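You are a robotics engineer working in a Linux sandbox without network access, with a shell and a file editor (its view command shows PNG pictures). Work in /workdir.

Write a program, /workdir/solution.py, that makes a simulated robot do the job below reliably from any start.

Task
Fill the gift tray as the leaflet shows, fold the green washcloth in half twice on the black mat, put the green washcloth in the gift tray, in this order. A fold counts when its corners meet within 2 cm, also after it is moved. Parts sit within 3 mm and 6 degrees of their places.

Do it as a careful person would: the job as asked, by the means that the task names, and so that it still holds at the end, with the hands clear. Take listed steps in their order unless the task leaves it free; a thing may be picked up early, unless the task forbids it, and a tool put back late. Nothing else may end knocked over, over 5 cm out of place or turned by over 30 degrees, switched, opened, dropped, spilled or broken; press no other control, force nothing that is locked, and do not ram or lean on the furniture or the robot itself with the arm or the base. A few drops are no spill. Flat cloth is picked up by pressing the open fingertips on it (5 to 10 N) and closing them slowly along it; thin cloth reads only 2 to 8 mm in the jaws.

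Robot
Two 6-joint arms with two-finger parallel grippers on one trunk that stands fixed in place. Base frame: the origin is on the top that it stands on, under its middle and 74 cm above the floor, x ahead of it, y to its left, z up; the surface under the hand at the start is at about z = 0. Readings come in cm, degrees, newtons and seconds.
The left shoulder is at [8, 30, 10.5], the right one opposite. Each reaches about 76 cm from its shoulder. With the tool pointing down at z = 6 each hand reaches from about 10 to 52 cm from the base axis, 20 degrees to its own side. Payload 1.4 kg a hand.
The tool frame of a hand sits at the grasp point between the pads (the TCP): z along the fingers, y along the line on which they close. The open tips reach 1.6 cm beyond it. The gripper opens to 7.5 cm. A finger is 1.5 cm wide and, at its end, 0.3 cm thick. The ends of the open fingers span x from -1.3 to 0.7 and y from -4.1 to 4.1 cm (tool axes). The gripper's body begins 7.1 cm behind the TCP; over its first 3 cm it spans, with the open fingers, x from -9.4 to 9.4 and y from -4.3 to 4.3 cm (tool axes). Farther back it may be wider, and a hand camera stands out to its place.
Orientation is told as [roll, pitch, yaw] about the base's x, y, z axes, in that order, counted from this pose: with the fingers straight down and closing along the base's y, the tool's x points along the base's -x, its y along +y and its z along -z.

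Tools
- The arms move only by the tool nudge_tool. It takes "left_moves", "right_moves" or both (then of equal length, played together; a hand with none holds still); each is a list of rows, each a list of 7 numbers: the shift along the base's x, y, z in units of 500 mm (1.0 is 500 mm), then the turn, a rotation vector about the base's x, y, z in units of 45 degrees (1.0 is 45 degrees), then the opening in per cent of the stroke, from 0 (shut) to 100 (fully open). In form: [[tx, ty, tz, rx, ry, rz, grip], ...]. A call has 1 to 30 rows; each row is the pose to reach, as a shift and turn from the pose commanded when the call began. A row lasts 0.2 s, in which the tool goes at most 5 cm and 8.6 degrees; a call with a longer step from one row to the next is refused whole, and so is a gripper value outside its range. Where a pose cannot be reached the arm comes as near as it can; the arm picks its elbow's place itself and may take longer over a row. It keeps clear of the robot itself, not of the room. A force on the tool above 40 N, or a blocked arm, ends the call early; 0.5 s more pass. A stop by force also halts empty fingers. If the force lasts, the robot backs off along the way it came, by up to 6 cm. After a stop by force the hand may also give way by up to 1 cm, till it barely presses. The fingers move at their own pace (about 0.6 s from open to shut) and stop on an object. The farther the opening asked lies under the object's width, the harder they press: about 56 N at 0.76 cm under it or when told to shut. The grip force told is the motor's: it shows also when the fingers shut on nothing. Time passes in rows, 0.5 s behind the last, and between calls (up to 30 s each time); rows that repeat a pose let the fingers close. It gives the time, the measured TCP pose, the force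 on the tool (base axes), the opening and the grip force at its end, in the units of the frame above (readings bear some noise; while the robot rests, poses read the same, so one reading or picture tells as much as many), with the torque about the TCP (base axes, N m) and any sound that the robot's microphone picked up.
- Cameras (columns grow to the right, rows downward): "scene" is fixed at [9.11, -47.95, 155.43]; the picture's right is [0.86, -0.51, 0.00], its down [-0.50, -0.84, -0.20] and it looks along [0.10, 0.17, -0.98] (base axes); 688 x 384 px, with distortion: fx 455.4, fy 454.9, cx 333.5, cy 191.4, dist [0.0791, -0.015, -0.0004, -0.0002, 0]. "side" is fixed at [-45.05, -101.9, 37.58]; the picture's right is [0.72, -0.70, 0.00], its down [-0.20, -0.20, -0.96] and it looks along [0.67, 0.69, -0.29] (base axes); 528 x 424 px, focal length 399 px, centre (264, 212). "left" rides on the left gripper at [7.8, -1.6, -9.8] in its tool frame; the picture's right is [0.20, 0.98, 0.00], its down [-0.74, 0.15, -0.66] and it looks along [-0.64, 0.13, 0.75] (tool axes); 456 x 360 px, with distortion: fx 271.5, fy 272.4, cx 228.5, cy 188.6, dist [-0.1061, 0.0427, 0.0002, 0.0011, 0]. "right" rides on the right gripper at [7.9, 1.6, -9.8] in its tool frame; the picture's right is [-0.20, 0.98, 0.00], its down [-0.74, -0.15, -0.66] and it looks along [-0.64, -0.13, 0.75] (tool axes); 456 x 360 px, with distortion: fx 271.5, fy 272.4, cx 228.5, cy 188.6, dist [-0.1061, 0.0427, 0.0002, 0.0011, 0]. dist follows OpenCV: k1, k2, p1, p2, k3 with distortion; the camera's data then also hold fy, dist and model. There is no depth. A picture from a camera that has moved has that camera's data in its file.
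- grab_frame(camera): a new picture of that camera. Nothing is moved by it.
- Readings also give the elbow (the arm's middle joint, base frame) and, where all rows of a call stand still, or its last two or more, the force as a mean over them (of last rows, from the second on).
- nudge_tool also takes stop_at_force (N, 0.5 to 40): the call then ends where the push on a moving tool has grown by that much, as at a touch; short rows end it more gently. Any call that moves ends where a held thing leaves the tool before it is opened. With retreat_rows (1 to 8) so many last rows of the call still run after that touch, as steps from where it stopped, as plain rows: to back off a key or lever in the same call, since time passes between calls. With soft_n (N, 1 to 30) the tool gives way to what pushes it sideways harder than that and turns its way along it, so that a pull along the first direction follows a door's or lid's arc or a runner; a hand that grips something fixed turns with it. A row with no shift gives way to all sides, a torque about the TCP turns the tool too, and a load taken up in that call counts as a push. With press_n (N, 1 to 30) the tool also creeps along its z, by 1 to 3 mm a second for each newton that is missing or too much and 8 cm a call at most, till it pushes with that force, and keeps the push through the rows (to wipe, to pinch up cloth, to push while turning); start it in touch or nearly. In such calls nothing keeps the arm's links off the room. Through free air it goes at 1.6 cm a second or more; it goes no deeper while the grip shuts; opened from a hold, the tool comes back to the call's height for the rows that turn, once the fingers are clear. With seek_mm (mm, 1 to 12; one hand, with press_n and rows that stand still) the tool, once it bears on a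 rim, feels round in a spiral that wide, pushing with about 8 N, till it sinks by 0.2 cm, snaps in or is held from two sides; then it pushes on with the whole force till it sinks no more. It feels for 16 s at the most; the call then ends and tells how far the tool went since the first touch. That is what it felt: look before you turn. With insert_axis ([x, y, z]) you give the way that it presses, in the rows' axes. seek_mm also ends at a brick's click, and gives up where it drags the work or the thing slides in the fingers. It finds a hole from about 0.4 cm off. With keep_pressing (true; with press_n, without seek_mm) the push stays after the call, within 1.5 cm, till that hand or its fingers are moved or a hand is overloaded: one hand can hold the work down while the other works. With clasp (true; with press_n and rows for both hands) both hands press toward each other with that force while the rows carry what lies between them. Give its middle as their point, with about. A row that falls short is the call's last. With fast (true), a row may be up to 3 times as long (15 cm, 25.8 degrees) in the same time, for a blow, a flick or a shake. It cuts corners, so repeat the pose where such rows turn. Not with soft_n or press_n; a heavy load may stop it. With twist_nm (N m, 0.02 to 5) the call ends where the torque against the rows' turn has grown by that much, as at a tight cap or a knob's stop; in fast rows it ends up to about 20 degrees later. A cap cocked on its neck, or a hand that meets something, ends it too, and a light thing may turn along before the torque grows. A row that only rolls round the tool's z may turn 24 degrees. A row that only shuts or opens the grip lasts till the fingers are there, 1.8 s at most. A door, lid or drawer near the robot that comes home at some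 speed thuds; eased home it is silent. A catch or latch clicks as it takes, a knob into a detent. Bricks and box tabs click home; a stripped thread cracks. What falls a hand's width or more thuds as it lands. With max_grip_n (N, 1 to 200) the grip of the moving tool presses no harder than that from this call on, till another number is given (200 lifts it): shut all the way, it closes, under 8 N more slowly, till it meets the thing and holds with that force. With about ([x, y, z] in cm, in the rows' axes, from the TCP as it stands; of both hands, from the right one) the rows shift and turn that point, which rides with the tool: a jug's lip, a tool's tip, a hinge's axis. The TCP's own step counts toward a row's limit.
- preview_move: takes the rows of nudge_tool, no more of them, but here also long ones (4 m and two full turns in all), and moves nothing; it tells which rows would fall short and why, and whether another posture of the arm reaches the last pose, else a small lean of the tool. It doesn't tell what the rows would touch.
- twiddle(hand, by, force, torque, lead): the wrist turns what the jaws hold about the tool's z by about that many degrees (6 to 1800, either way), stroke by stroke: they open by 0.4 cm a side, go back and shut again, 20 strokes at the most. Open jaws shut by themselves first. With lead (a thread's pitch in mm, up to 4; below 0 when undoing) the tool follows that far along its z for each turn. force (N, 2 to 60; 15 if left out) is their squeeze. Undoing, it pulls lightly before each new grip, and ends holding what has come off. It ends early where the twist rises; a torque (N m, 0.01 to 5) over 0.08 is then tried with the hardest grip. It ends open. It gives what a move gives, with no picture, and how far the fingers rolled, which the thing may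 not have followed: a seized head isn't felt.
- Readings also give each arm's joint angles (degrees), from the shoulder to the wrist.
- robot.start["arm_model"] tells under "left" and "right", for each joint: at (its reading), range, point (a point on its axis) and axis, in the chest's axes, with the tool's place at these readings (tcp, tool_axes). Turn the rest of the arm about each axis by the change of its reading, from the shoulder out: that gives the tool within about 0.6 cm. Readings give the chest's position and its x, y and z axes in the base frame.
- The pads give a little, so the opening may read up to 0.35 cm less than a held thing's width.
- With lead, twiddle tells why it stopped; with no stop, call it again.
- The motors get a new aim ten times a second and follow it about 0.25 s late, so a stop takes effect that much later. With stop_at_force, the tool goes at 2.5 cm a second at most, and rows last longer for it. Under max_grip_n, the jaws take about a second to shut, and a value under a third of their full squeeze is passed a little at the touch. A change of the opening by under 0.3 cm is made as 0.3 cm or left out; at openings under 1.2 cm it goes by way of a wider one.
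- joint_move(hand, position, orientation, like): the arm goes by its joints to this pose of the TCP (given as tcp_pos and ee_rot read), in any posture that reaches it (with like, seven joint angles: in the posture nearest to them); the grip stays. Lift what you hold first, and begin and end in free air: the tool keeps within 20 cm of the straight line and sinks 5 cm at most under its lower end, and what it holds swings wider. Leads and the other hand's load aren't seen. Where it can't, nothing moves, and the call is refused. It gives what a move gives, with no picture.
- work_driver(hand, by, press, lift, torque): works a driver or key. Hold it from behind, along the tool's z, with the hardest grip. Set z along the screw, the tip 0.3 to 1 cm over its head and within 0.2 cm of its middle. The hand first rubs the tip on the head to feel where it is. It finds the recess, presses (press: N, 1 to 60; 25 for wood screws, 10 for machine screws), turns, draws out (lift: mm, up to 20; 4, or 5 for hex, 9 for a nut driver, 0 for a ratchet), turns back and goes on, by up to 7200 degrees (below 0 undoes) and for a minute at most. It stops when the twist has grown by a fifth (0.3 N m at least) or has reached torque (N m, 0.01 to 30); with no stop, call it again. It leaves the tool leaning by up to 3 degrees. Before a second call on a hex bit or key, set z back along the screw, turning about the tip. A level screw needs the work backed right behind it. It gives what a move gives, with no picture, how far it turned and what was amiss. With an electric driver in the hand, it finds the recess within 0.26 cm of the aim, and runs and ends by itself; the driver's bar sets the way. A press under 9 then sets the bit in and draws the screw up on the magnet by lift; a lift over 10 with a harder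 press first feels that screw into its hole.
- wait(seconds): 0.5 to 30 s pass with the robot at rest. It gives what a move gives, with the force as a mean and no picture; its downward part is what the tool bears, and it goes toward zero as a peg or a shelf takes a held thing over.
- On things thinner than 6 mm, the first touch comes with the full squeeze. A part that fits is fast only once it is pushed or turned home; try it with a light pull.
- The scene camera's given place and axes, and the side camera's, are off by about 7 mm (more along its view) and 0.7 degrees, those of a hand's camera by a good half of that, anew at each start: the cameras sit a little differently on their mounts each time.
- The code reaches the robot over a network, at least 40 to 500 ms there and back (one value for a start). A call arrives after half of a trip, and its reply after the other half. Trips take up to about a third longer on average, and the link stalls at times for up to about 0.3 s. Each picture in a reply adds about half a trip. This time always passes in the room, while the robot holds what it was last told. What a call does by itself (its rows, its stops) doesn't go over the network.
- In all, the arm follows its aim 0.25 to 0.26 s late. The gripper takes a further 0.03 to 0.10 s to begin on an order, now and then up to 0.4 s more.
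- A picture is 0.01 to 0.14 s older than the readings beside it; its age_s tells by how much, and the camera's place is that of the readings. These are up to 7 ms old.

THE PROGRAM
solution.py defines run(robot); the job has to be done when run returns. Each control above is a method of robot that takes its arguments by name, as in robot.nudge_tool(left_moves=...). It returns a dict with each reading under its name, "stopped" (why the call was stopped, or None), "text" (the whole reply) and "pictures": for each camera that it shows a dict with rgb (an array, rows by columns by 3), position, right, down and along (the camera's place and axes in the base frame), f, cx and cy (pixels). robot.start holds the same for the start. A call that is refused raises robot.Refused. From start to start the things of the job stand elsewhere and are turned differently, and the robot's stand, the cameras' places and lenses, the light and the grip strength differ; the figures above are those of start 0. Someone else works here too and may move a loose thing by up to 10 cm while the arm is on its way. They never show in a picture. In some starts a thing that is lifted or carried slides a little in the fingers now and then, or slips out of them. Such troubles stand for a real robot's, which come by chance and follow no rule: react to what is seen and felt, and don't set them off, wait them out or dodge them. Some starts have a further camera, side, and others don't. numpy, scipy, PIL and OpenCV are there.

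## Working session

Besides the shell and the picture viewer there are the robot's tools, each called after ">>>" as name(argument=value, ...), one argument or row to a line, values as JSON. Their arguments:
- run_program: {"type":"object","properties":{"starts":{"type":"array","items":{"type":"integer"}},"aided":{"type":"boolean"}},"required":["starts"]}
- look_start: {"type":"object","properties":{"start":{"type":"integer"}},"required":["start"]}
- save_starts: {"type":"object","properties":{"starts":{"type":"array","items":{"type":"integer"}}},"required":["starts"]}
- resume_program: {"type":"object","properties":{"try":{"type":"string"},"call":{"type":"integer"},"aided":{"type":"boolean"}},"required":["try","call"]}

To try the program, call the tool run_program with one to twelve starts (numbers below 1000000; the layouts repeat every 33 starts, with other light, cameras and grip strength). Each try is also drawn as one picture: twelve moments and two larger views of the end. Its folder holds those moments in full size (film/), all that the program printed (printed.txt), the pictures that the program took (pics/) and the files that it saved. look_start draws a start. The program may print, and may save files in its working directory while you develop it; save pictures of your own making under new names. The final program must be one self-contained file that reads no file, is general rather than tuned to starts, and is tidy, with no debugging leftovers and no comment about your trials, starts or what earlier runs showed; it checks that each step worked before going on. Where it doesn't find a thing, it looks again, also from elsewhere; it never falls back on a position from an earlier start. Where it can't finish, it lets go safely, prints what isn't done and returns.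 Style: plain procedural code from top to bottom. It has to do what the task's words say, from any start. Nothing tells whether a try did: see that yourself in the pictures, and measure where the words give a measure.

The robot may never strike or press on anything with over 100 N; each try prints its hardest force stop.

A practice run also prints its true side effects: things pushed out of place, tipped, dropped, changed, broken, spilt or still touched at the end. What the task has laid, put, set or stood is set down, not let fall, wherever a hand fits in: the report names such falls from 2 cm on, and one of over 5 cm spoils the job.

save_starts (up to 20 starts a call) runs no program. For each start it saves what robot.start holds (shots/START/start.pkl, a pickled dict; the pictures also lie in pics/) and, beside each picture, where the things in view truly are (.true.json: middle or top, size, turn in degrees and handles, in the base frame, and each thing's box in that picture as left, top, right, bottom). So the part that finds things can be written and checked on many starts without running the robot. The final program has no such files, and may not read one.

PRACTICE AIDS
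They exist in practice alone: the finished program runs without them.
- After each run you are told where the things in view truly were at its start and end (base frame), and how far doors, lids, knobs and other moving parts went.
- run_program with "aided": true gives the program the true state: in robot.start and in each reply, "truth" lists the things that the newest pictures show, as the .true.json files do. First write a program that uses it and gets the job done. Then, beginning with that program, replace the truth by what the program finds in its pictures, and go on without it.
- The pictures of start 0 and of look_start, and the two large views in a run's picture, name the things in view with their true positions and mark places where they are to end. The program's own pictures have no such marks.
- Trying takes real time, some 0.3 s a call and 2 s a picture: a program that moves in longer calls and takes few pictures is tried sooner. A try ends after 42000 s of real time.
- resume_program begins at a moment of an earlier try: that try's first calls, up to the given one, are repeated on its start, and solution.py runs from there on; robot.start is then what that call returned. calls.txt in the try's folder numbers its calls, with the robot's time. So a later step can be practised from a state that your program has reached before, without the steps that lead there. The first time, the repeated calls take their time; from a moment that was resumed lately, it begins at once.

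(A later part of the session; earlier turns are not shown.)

```bash
cd /workdir && cat src/g_cloth.py src/w_run.py
```

```text
# ---------------------------------------------------------------- seeing the washcloth
# The cloth's corners are listed near left, near right, far right, far left.

def nearest_hand(point):
    return min(SIDE, key=lambda hand: norm(point - state.base[hand]))


def rest_pose(hand):
    return eased(hand, [tool_pose(state.base[hand] * FLAT + [24, 0, 14], 0, 10)])[0]


def at_rest(hand):
    return norm(hand_pose(hand)[:3, 3] - rest_pose(hand)[:3, 3]) < 3


def rest(hands):
    """Lifts these hands out of the way, in front of their shoulders."""
    for hand in hands:
        if not at_rest(hand):
            travel({hand: rest_pose(hand)})


def work_alone(hand):
    rest([other for other in SIDE if other != hand])


def look_down_on(point, hand, turn):
    work_alone(hand)
    offset = (point - state.base[hand]) * FLAT
    short = np.interp(norm(offset), [20, 40], [0, 2.5])
    poses = eased(hand, tool_pose(point * FLAT - short * unit(offset) + 12 * UP,
                                  heading(hand, point) + turn + np.array([0, 25, -25])))
    return look_from(hand, poses[np.minimum(clearance(hand, poses, OPEN), 1.5).argmax()])


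def footprint(view, grid, layers):
    """Which of these places on the ground are under the cloth, and which are in sight."""
    pixels = [pixels_of(view, grid + height * UP) for height in (0.05, PILE_HEIGHT[layers] + 0.05)]
    green = np.min([sample(paint(view, 'cloth'), where) for where in pixels], 0) > 0.5
    seen = np.all([in_sight(view, where) for where in pixels], 0)
    _, labels, stats, _ = cv2.connectedComponentsWithStats(
        cv2.morphologyEx((green & seen).astype(np.uint8), cv2.MORPH_OPEN, np.ones((3, 3))))
    return (labels > 0) & (stats[labels, cv2.CC_STAT_AREA] > 150), seen


def outermost(view, grid, outward, layers):
    """The cloth's outermost point among these places, and whether it is in plain sight."""
    cloth, seen = footprint(view, grid, layers)
    if not cloth.any():
        return None, False
    reach = np.where(cloth, grid @ outward, -np.inf)
    point = grid[reach > reach.max() - 0.1].mean(0) + 0.05 * outward
    inside = reach.max() < (grid @ outward).max() - 0.5
    return point, inside and seen[norm(grid - point) < 0.7].all()


def corner_near(view, guess, outward, layers, reach):
    steps = np.linspace(-reach, reach, int(20 * reach) + 1)
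    corner, sure = outermost(view, guess + grid_of(steps, steps), outward, layers)
    return corner, sure and abs(corner - guess).max() < reach - 0.5


def find_corner(guess, outward, layers, hand):
    for turn in (0, 30, -30, 0, 30):
        view = look_down_on(guess, hand, turn)
        corner, sure = corner_near(view, guess, outward, layers, 8)
        if view.registered and sure:
            return corner
        if not view.registered:
            doubt_tray(1.0)
        if corner is None:
            guess = guess - 6 * outward
        elif view.registered:
            guess = corner
    raise GiveUp('a corner of the washcloth is not to be seen')


def see_cloth(guesses, layers):
    """Looks down on each corner of the cloth and returns them; a bad fold shows as a long side."""
    found = np.zeros((4, 3))
    for hand in sorted(SIDE, key=at_rest):
        for k, outward in enumerate(diagonals_of(guesses)):
            if nearest_hand(guesses[k]) == hand:
                found[k] = from_mat(find_corner(guesses[k], outward, layers, hand))
    log('SEEN', layers, (found + TRUE_MAT())[:, :2].ravel(), sides_of(found), cloth_truth())
    sides = sides_of(found)
    if (sides > 1.06 * PILE_SIDES[layers]).any() or (sides < PILE_SIDES[layers] - 4.5).any():
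        raise GiveUp(f'the washcloth does not lie square: its sides are {sides.round(1)} cm')
    return on_mat(found)


def axes_of(corners):
    """The cloth's directions away from the robot and to its left."""
    ahead, left = CORNER_SIGNS[:, :2].T @ corners * FLAT
    ahead = unit(unit(ahead) + np.cross(unit(left), UP))
    return ahead, np.cross(UP, ahead)


def diagonals_of(corners):
    return unit(CORNER_SIGNS[:, :2] @ np.array(axes_of(corners)))


def sides_of(corners):
    """The lengths of the near, right, far and left side."""
    return norm(corners - np.roll(corners, -1, 0))


# ---------------------------------------------------------------- handling the washcloth

def turned(direction, angle):
    return Rotation.from_rotvec(UP * angle, degrees=True).apply(direction)


def tips_pose(point, inward, side, lean, tilt=0.0):
    """The hand with its tips on the point, closing along inward and facing to one side of it.

    The tilt lifts the inner finger.
    """
    level = tool_pose(point, yaw_of(inward) + 90 * side, lean)[..., :3, :3]
    turn = Rotation.from_rotvec(np.cross(inward, UP) * tilt, degrees=True).as_matrix() @ level
    return make_pose(point - TIP * turn[..., 2], turn)


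def tips_of(hand):
    return apply(hand_pose(hand), [0, 0, TIP])


def pinch_pose(pinch, gap, height=0.0):
    """The hand at this gap, with the inner finger on the cloth and the outer one on the mat."""
    style, gap = pinch.style, max(gap, 0.8)
    tilt = min(np.arcsin(min(style.pile / gap, 1)), np.radians(style.tilt))
    rise = max(gap / 2 * np.sin(tilt), 0.6 * style.pile - gap / 2 * np.sin(tilt))
    back = gap / 2 * np.cos(tilt) - pinch.lead * (pinch.opening - gap)
    return tips_pose(pinch.inner - back * pinch.inward + (height + rise) * UP,
                     pinch.inward, pinch.side, pinch.lean, np.degrees(tilt))


def margin_at(edge, inward, style):
    """How far beside the cloth the outer finger can stand without hooking the mat's edge."""
    margins = np.arange(0.45, style.margin + 0.01, 0.05)
    fits = (abs(from_mat(edge - margins[:, None] * inward)) < MAT_SIZE / 2 - 0.45)[:, :2].all(1)
    return margins[fits].max(initial=margins[0])


def landing(pinch):
    """Where the tips go, and their direction there, to lay the source corner on the target."""
    offset, inward = pinch.inner - pinch.source, pinch.inward
    if pinch.folds:
        way = unit(pinch.target - pinch.source)
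        offset, inward = offset - 2 * (offset @ way) * way, 2 * (inward @ way) * way - inward
    else:
        offset, inward = turned(offset, pinch.turn), turned(inward, pinch.turn)
    return pinch.target + offset + pinch.shift, inward


def plan_pinch(hand, layers, edge, inward, attempt, **aims):
    """How the hand best stands to pinch the cloth at this point of its edge and to lay it down.

    It reaches further in after a miss, and where the outstretched arm gives way more.
    With little room on the mat it comes down wider, by a spare, so as to miss loose layers.
    """
    style, leans = PINCHES[layers], np.arange(-12, 43, 3)
    radial = along_yaw(heading(hand, edge))
    stretch = np.interp((edge - state.base[hand]) @ radial, [45, 62], [0, 1])
    extra = max(0.2 * attempt, STRETCHED.depth * stretch)
    aims['shift'] += STRETCHED.shift * stretch * inward

    def best_lean(*poses):
        poses = np.array(poses)
        room = np.min([clearance(hand, row, style.depth + 1) for row in poses], 0)
        costs = (((leans - style.lean) / 15) ** 2 + 10 * np.maximum(0.8 - room, 0)
                 + 100 * ~reachable(hand, poses).all(0))
        return leans[costs.argmin()], costs.min()

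    options = []
    for side, skew in product((1, -1), (0, 10, -10, 20, -20, 30, -30)):
        way = turned(inward, skew)
        depth = min(style.depth + extra + abs(skew) / 35, OPEN - style.margin)
        margin = margin_at(edge, way, style)
        pinch = SimpleNamespace(
            layers=layers, style=style, edge=edge, inward=way, side=side, lean=leans,
            radial=radial, stretch=stretch, leeway=1.5 + 0.5 * attempt,
            inner=edge + depth * way, opening=depth + margin,
            spare=min(SPARE, OPEN - depth - margin) if margin < SPARE else 0.0,
            lead=style.lead + STRETCHED.lead * stretch - SPLAY * radial @ way, **aims)
        tips, direction = landing(pinch)
        pinch.lean, first = best_lean(pinch_pose(pinch, pinch.opening + 0.8),
                                      pinch_pose(pinch, 0, 1))
        pinch.last_lean, last = best_lean(tips_pose(tips, direction, side, leans),
                                          tips_pose(tips + 2 * UP, direction, side, leans))
        options.append((first + last + (skew / 10) ** 2, pinch))
    cost, pinch = min(options, key=lambda option: option[0])
    if cost > 100:
        raise GiveUp('the washcloth is out of reach')
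    return pinch


def hover(pinches):
    """Brings the open hands just over their edges and measures those anew.

    Returns the pictures, or None if an edge is not where it was seen.
    """
    for hand, pinch in pinches.items():
        if pinch.stretch > 0.5:
            work_alone(hand)
            look_from(hand, shifted(pinch_pose(pinch, pinch.opening, 7), -8 * pinch.radial))
    state.opening.update({hand: pinch.opening + pinch.spare for hand, pinch in pinches.items()})
    travel({hand: eased(hand, [pinch_pose(pinch, state.opening[hand], 3)])[0]
            for hand, pinch in pinches.items()})
    views = {hand: look(hand) for hand in pinches}
    offsets = grid_of(np.linspace(-4, 4, 81), np.linspace(-0.5, 0.5, 11))
    for hand, pinch in pinches.items():
        register(views[hand])
        strip = pinch.edge + offsets @ [pinch.inward, np.cross(UP, pinch.inward), UP]
        edge, sure = outermost(views[hand], strip, -pinch.inward, pinch.layers)
        off = np.inf if edge is None else (edge - pinch.edge) @ pinch.inward
        log('hover', hand, 'lean', pinch.lean, pinch.last_lean, sure, 'off %.2f open %.2f+%.1f' % (off, pinch.opening, pinch.spare), 'reg %.2f %d' % (views[hand].fit.share, views[hand].fit.count))
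        if abs(off) > pinch.leeway:
            return None
        edge = pinch.edge + sure * off * pinch.inward
        depth = finger_gap(hand) - pinch.spare - margin_at(edge, pinch.inward, pinch.style)
        pinch.inner = edge + depth * pinch.inward
    return views


def close_on(pinches, views):
    """Presses the open fingertips on the cloth and sweeps the outer finger to the inner one."""
    goals = {hand: aim(views[hand], pinch_pose(pinch, pinch.opening, 1.0))
             for hand, pinch in pinches.items()}
    if any(pinch.spare for pinch in pinches.values()):
        follow({hand: [aim(views[hand], pinch_pose(pinch, state.opening[hand], 1.0))]
                for hand, pinch in pinches.items()})
        state.opening.update({hand: pinch.opening for hand, pinch in pinches.items()})
    follow({hand: [goal] for hand, goal in goals.items()})
    settle(goals, 0.2)
    force = max(pinch.style.force for pinch in pinches.values())
    press_down(pinches, force, 5, max_grip_n=200)
    log('touch', *[tips_of(hand) - pinch_pose(pinch, pinch.opening)[:3] @ [0, 0, TIP, 1] for hand, pinch in pinches.items()])
    state.opening.update({hand: 0.0 for hand in pinches})
    for _ in range(4):
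        count, rows = max(int((max(map(finger_gap, pinches)) - 1.6) / 0.35), 0), {}
        for hand, pinch in pinches.items():
            gaps = np.linspace(finger_gap(hand), min(finger_gap(hand), 1.6), count + 1)
            poses = np.array([pinch_pose(pinch, gap) for gap in [*gaps, gaps[-1]]])
            rows[hand] = rows_for(poses[0], poses[1:], np.r_[gaps[1:], 0])
        if not nudge(rows, press_n=force, insert_axis=DOWN):
            break
    log('pinched', *[(tips_of(hand) - pinch.inner, finger_gap(hand)) for hand, pinch in pinches.items()])
    log('held', *[dev_look(hand) for hand in pinches], cloth_truth())


def raise_hands(hands):
    follow({hand: eased(hand, [shifted(hand_pose(hand), 7 * UP)]) for hand in hands}, step=2)


def spread_out(hand, inward, style):
    """Lets go with the inner finger standing, so that the outer one smooths the edge flat."""
    gaps = np.linspace(1.3, style.depth + 1, 9)
    state.opening[hand] = gaps[-1]
    nudge({hand: rows_for(np.eye(4), translation(-(gaps[:, None] - 0.8) / 2 * inward), gaps)})
    log('opened', dev_look(hand), cloth_truth())
    raise_hands([hand])


def let_go(pinches):
    for hand, pinch in pinches.items():
        spread_out(hand, pinch.inward, pinch.style)


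def take_cloth(pinches):
    """Pinches the cloth with these hands; if one gets no good hold, all let go again."""
    views = hover(pinches)
    if views is None:
        raise_hands(pinches)
        return False
    close_on(pinches, views)
    if all(pinch.style.gap < finger_gap(hand) < 2 for hand, pinch in pinches.items()):
        return True
    let_go(pinches)
    return False


def progress(paths):
    """The number of the pose on their paths that the hands have come to."""
    return min(norm(path[:, :3, 3] - hand_pose(hand)[:3, 3]).argmin()
               for hand, path in paths.items())


def carry(paths, style, step=3.5):
    """Takes the pinched cloth along these paths; returns whether every hand still holds it."""
    for _ in range(4):
        stopped = follow(paths, step)
        if min(finger_gap(hand) for hand in paths) < style.hold:
            return False
        if not stopped:
            break
        paths = {hand: path[min(progress(paths) + 1, len(path) - 1):]
                 for hand, path in paths.items()}
    return True


def lift_off(hands):
    """Opens the fingers a little and draws them up out of the cloth."""
    lifts, gaps = np.array([0.1, 0.2, 0.3, 1, 2.5, 4.5, 7]), np.array([1.4, 2.2, 3, 3, 3, 3, 3])
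    state.opening.update({hand: gaps[-1] for hand in hands})
    paths = {hand: eased(hand, shifted(hand_pose(hand), lifts[:, None] * UP)) for hand in hands}
    if nudge({hand: rows_for(hand_pose(hand), path, gaps) for hand, path in paths.items()}):
        follow({hand: path[-1:] for hand, path in paths.items()})


def arc_of(hand, pinch, first):
    """The way from the pinch over the cloth to just above the landing."""
    shares = np.linspace(0, 1, 17)[1:, None]
    last = tips_pose(*landing(pinch), pinch.side, pinch.last_lean)
    lifts = np.clip(2.5 * pinch.height * np.minimum(shares, 1 - shares), LAST_DROP, pinch.height)
    return eased(hand, shifted(between(first, last, len(shares)), lifts * UP))


def fold_over(pinches):
    """Lays the pinched edge on the opposite one, which is measured again on the way.

    If a layer slips out of a hand, the edge is laid back and False is returned.
    """
    style = pinches['left'].style
    firsts = {hand: tips_pose(tips_of(hand), pinch.inward, pinch.side, pinch.lean)
              for hand, pinch in pinches.items()}
    arcs = {hand: arc_of(hand, pinch, firsts[hand])[:11] for hand, pinch in pinches.items()}
    if not carry(arcs, style):
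        follow({hand: [*arc[progress(arcs)::-1], firsts[hand]] for hand, arc in arcs.items()})
        let_go(pinches)
        return False
    for hand, pinch in pinches.items():
        view = look(hand)
        if register(view):
            corner, sure = corner_near(view, pinch.target, pinch.outward, pinch.layers, 4)
            log('target', hand, sure, corner is not None and corner - pinch.target)
            if sure:
                drag = (pinch.target - corner) @ pinch.inward
                pinch.target = corner - 0.8 * max(drag - USUAL_DRAG, 0) * pinch.inward
        arcs[hand] = aim(view, arc_of(hand, pinch, firsts[hand])[11:])
    carry(arcs, style)
    settle({hand: arc[-1] for hand, arc in arcs.items()}, 0.2)
    log('above', *[(hand_pose(hand)[:3, 3] - arc[-1, :3, 3], finger_gap(hand)) for hand, arc in arcs.items()])
    sinking = translation(np.outer([0.5, 1], -LAST_DROP * UP))
    nudge({hand: rows_for(np.eye(4), sinking, 0) for hand in pinches})
    log('landed', *[(hand_pose(hand)[:3, 3] - arc[-1, :3, 3] + LAST_DROP * UP, finger_gap(hand)) for hand, arc in arcs.items()])
    log('down', *[dev_look(hand) for hand in pinches], cloth_truth())
    lift_off(list(pinches))
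    return True


def first_fold(corners):
    """Folds the far half onto the near half with both hands; returns the new outline."""
    for attempt in range(PINCH_ATTEMPTS):
        ahead, left = axes_of(corners)
        pinches = {
            hand: plan_pinch(hand, 1, corners[far] - 1.3 * SIDE[hand] * left, -ahead, attempt,
                             folds=True, height=8, source=corners[far], target=corners[near],
                             outward=diagonals_of(corners)[near],
                             shift=np.dot(shift, [ahead, left, UP]))
            for hand, near, far, shift in (('left', 0, 3, [-0.85, -0.95, 1.0]),
                                           ('right', 1, 2, [-0.7, 0.2, 1.0]))}
        if take_cloth(pinches) and fold_over(pinches):
            return see_cloth((corners + corners[[0, 1, 1, 0]]) / 2, 2)
        corners = see_cloth(corners, 1)
    raise GiveUp('the washcloth cannot be pinched')


def second_fold(corners):
    """Folds the left half onto the right half with the left hand; returns the new outline."""
    for attempt in range(PINCH_ATTEMPTS):
        ahead, left = axes_of(corners)
        work_alone('left')
        pinch = plan_pinch('left', 2, corners[0] + 6.1 * ahead, -left, attempt,
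                           folds=True, height=9, source=corners[0], target=corners[1],
                           outward=diagonals_of(corners)[1],
                           shift=np.dot([0.15, 0.05, 1.7], [ahead, left, UP]))
        if take_cloth({'left': pinch}) and fold_over({'left': pinch}):
            return see_cloth((corners + corners[[1, 1, 2, 2]]) / 2, 4)
        corners = see_cloth(corners, 2)
    raise GiveUp('the folded washcloth cannot be pinched')


def lay_in_bay(hand, pinch):
    """Lifts the pinched edge high over the tray's wall and draws it down onto the bay's floor.

    Returns False if the cloth slips out as it is lifted.
    """
    first, (last, inward), height = tips_of(hand), landing(pinch), pinch.height
    across = np.cross(pinch.inward, UP) * ((last - first) @ np.cross(pinch.inward, UP))
    steps = [(first + 0.15 * across, height / 2 + 1, pinch.inward, pinch.style.tilt),
             (first + 0.5 * across - pinch.inward, height, pinch.inward, 20),
             (first + across - 5 * pinch.inward, height, inward, 15),
             (last + 8 * pinch.inward, height, inward, 15),
             (last + 4 * pinch.inward, 0.7 * height + 0.5, inward, 12),
             (last + 1.5 * pinch.inward, 3.2, inward, 8), (last, last[2], inward, 5)]
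    path = eased(hand, [tips_pose(point * FLAT + level * UP, way, pinch.side, pinch.last_lean, tilt)
                        for point, level, way, tilt in steps])
    lifted = carry({hand: path[:4]}, pinch.style, step=2)
    log('aloft', finger_gap(hand), dev_look(hand), cloth_truth())
    if lifted and carry({hand: path[4:]}, pinch.style, step=2):
        press_down([hand], 4, 2)
    log('laid', tips_of(hand) - last, finger_gap(hand), dev_look(hand), cloth_truth())
    spread_out(hand, inward, pinch.style)
    return lifted


def put_in_tray(corners):
    """Takes the folded cloth by its loose corners and lays it in the bay.

    Hanging from that corner it twists, so the hand turns the other way.
    """
    goals = on_tray(BAY_CENTRE + CORNER_SIGNS * 6.7)
    for attempt in range(PINCH_ATTEMPTS):
        ahead, left = axes_of(corners)
        hand = 'right' if norm(corners[1] - state.base['right']) < 35 else 'left'
        work_alone(hand)
        pinch = plan_pinch(hand, 4, corners[1] + 2.4 * ahead, left, attempt,
                           folds=False, height=9, source=corners[1], target=goals[1],
                           turn=tray_yaw() - yaw_of(ahead) - TWIST,
                           shift=0.8 * ahead - 0.3 * left + 1.3 * UP)
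        if take_cloth({hand: pinch}) and lay_in_bay(hand, pinch):
            if to_box(see_cloth(goals, 4), *bay_box()).max() > 1.0:
                raise GiveUp("the washcloth hangs over the bay's wall")
            return
        corners = see_cloth(corners, 4)
    raise GiveUp('the folded washcloth cannot be pinched')


# ---------------------------------------------------------------- the job

def clear_hands():
    """Sets down whatever a hand still holds, and takes both hands back to where they began."""
    for hand in SIDE:
        if state.opening[hand] == 0:
            if finger_gap(hand) > 0.12:
                press_down([hand], 5, 30)
            grip([hand], [min(finger_gap(hand) + 1.5, OPEN)] * 2)
            follow({hand: eased(hand, [backed_off(hand_pose(hand), 7)])}, step=2)
    for hand in sorted(SIDE, key=at_rest):
        travel({hand: state.home[hand]}, OPEN)


def run(robot):
    start_up(robot)
    to_do = ['fill the gift tray', 'fold the washcloth', 'fold it again', 'put it in the tray']
    try:
        find_tray_and_mat()
        fill_tray()
        to_do.pop(0)
        corners = first_fold(see_cloth(on_mat(CORNER_SIGNS * CLOTH_SIZE / 2 + UP * MAT_SIZE[2]), 1))
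        to_do.pop(0)
        corners = second_fold(corners)
        to_do.pop(0)
        put_in_tray(corners)
        print('Done: the tray is filled and the folded washcloth lies in it.')
    except (GiveUp, robot.Refused) as reason:
        print(f'Not done: {", ".join(to_do)} ({reason}).')
    try:
        clear_hands()
    except (GiveUp, robot.Refused) as reason:
        print(f'Not done: clear the hands ({reason}).')
```

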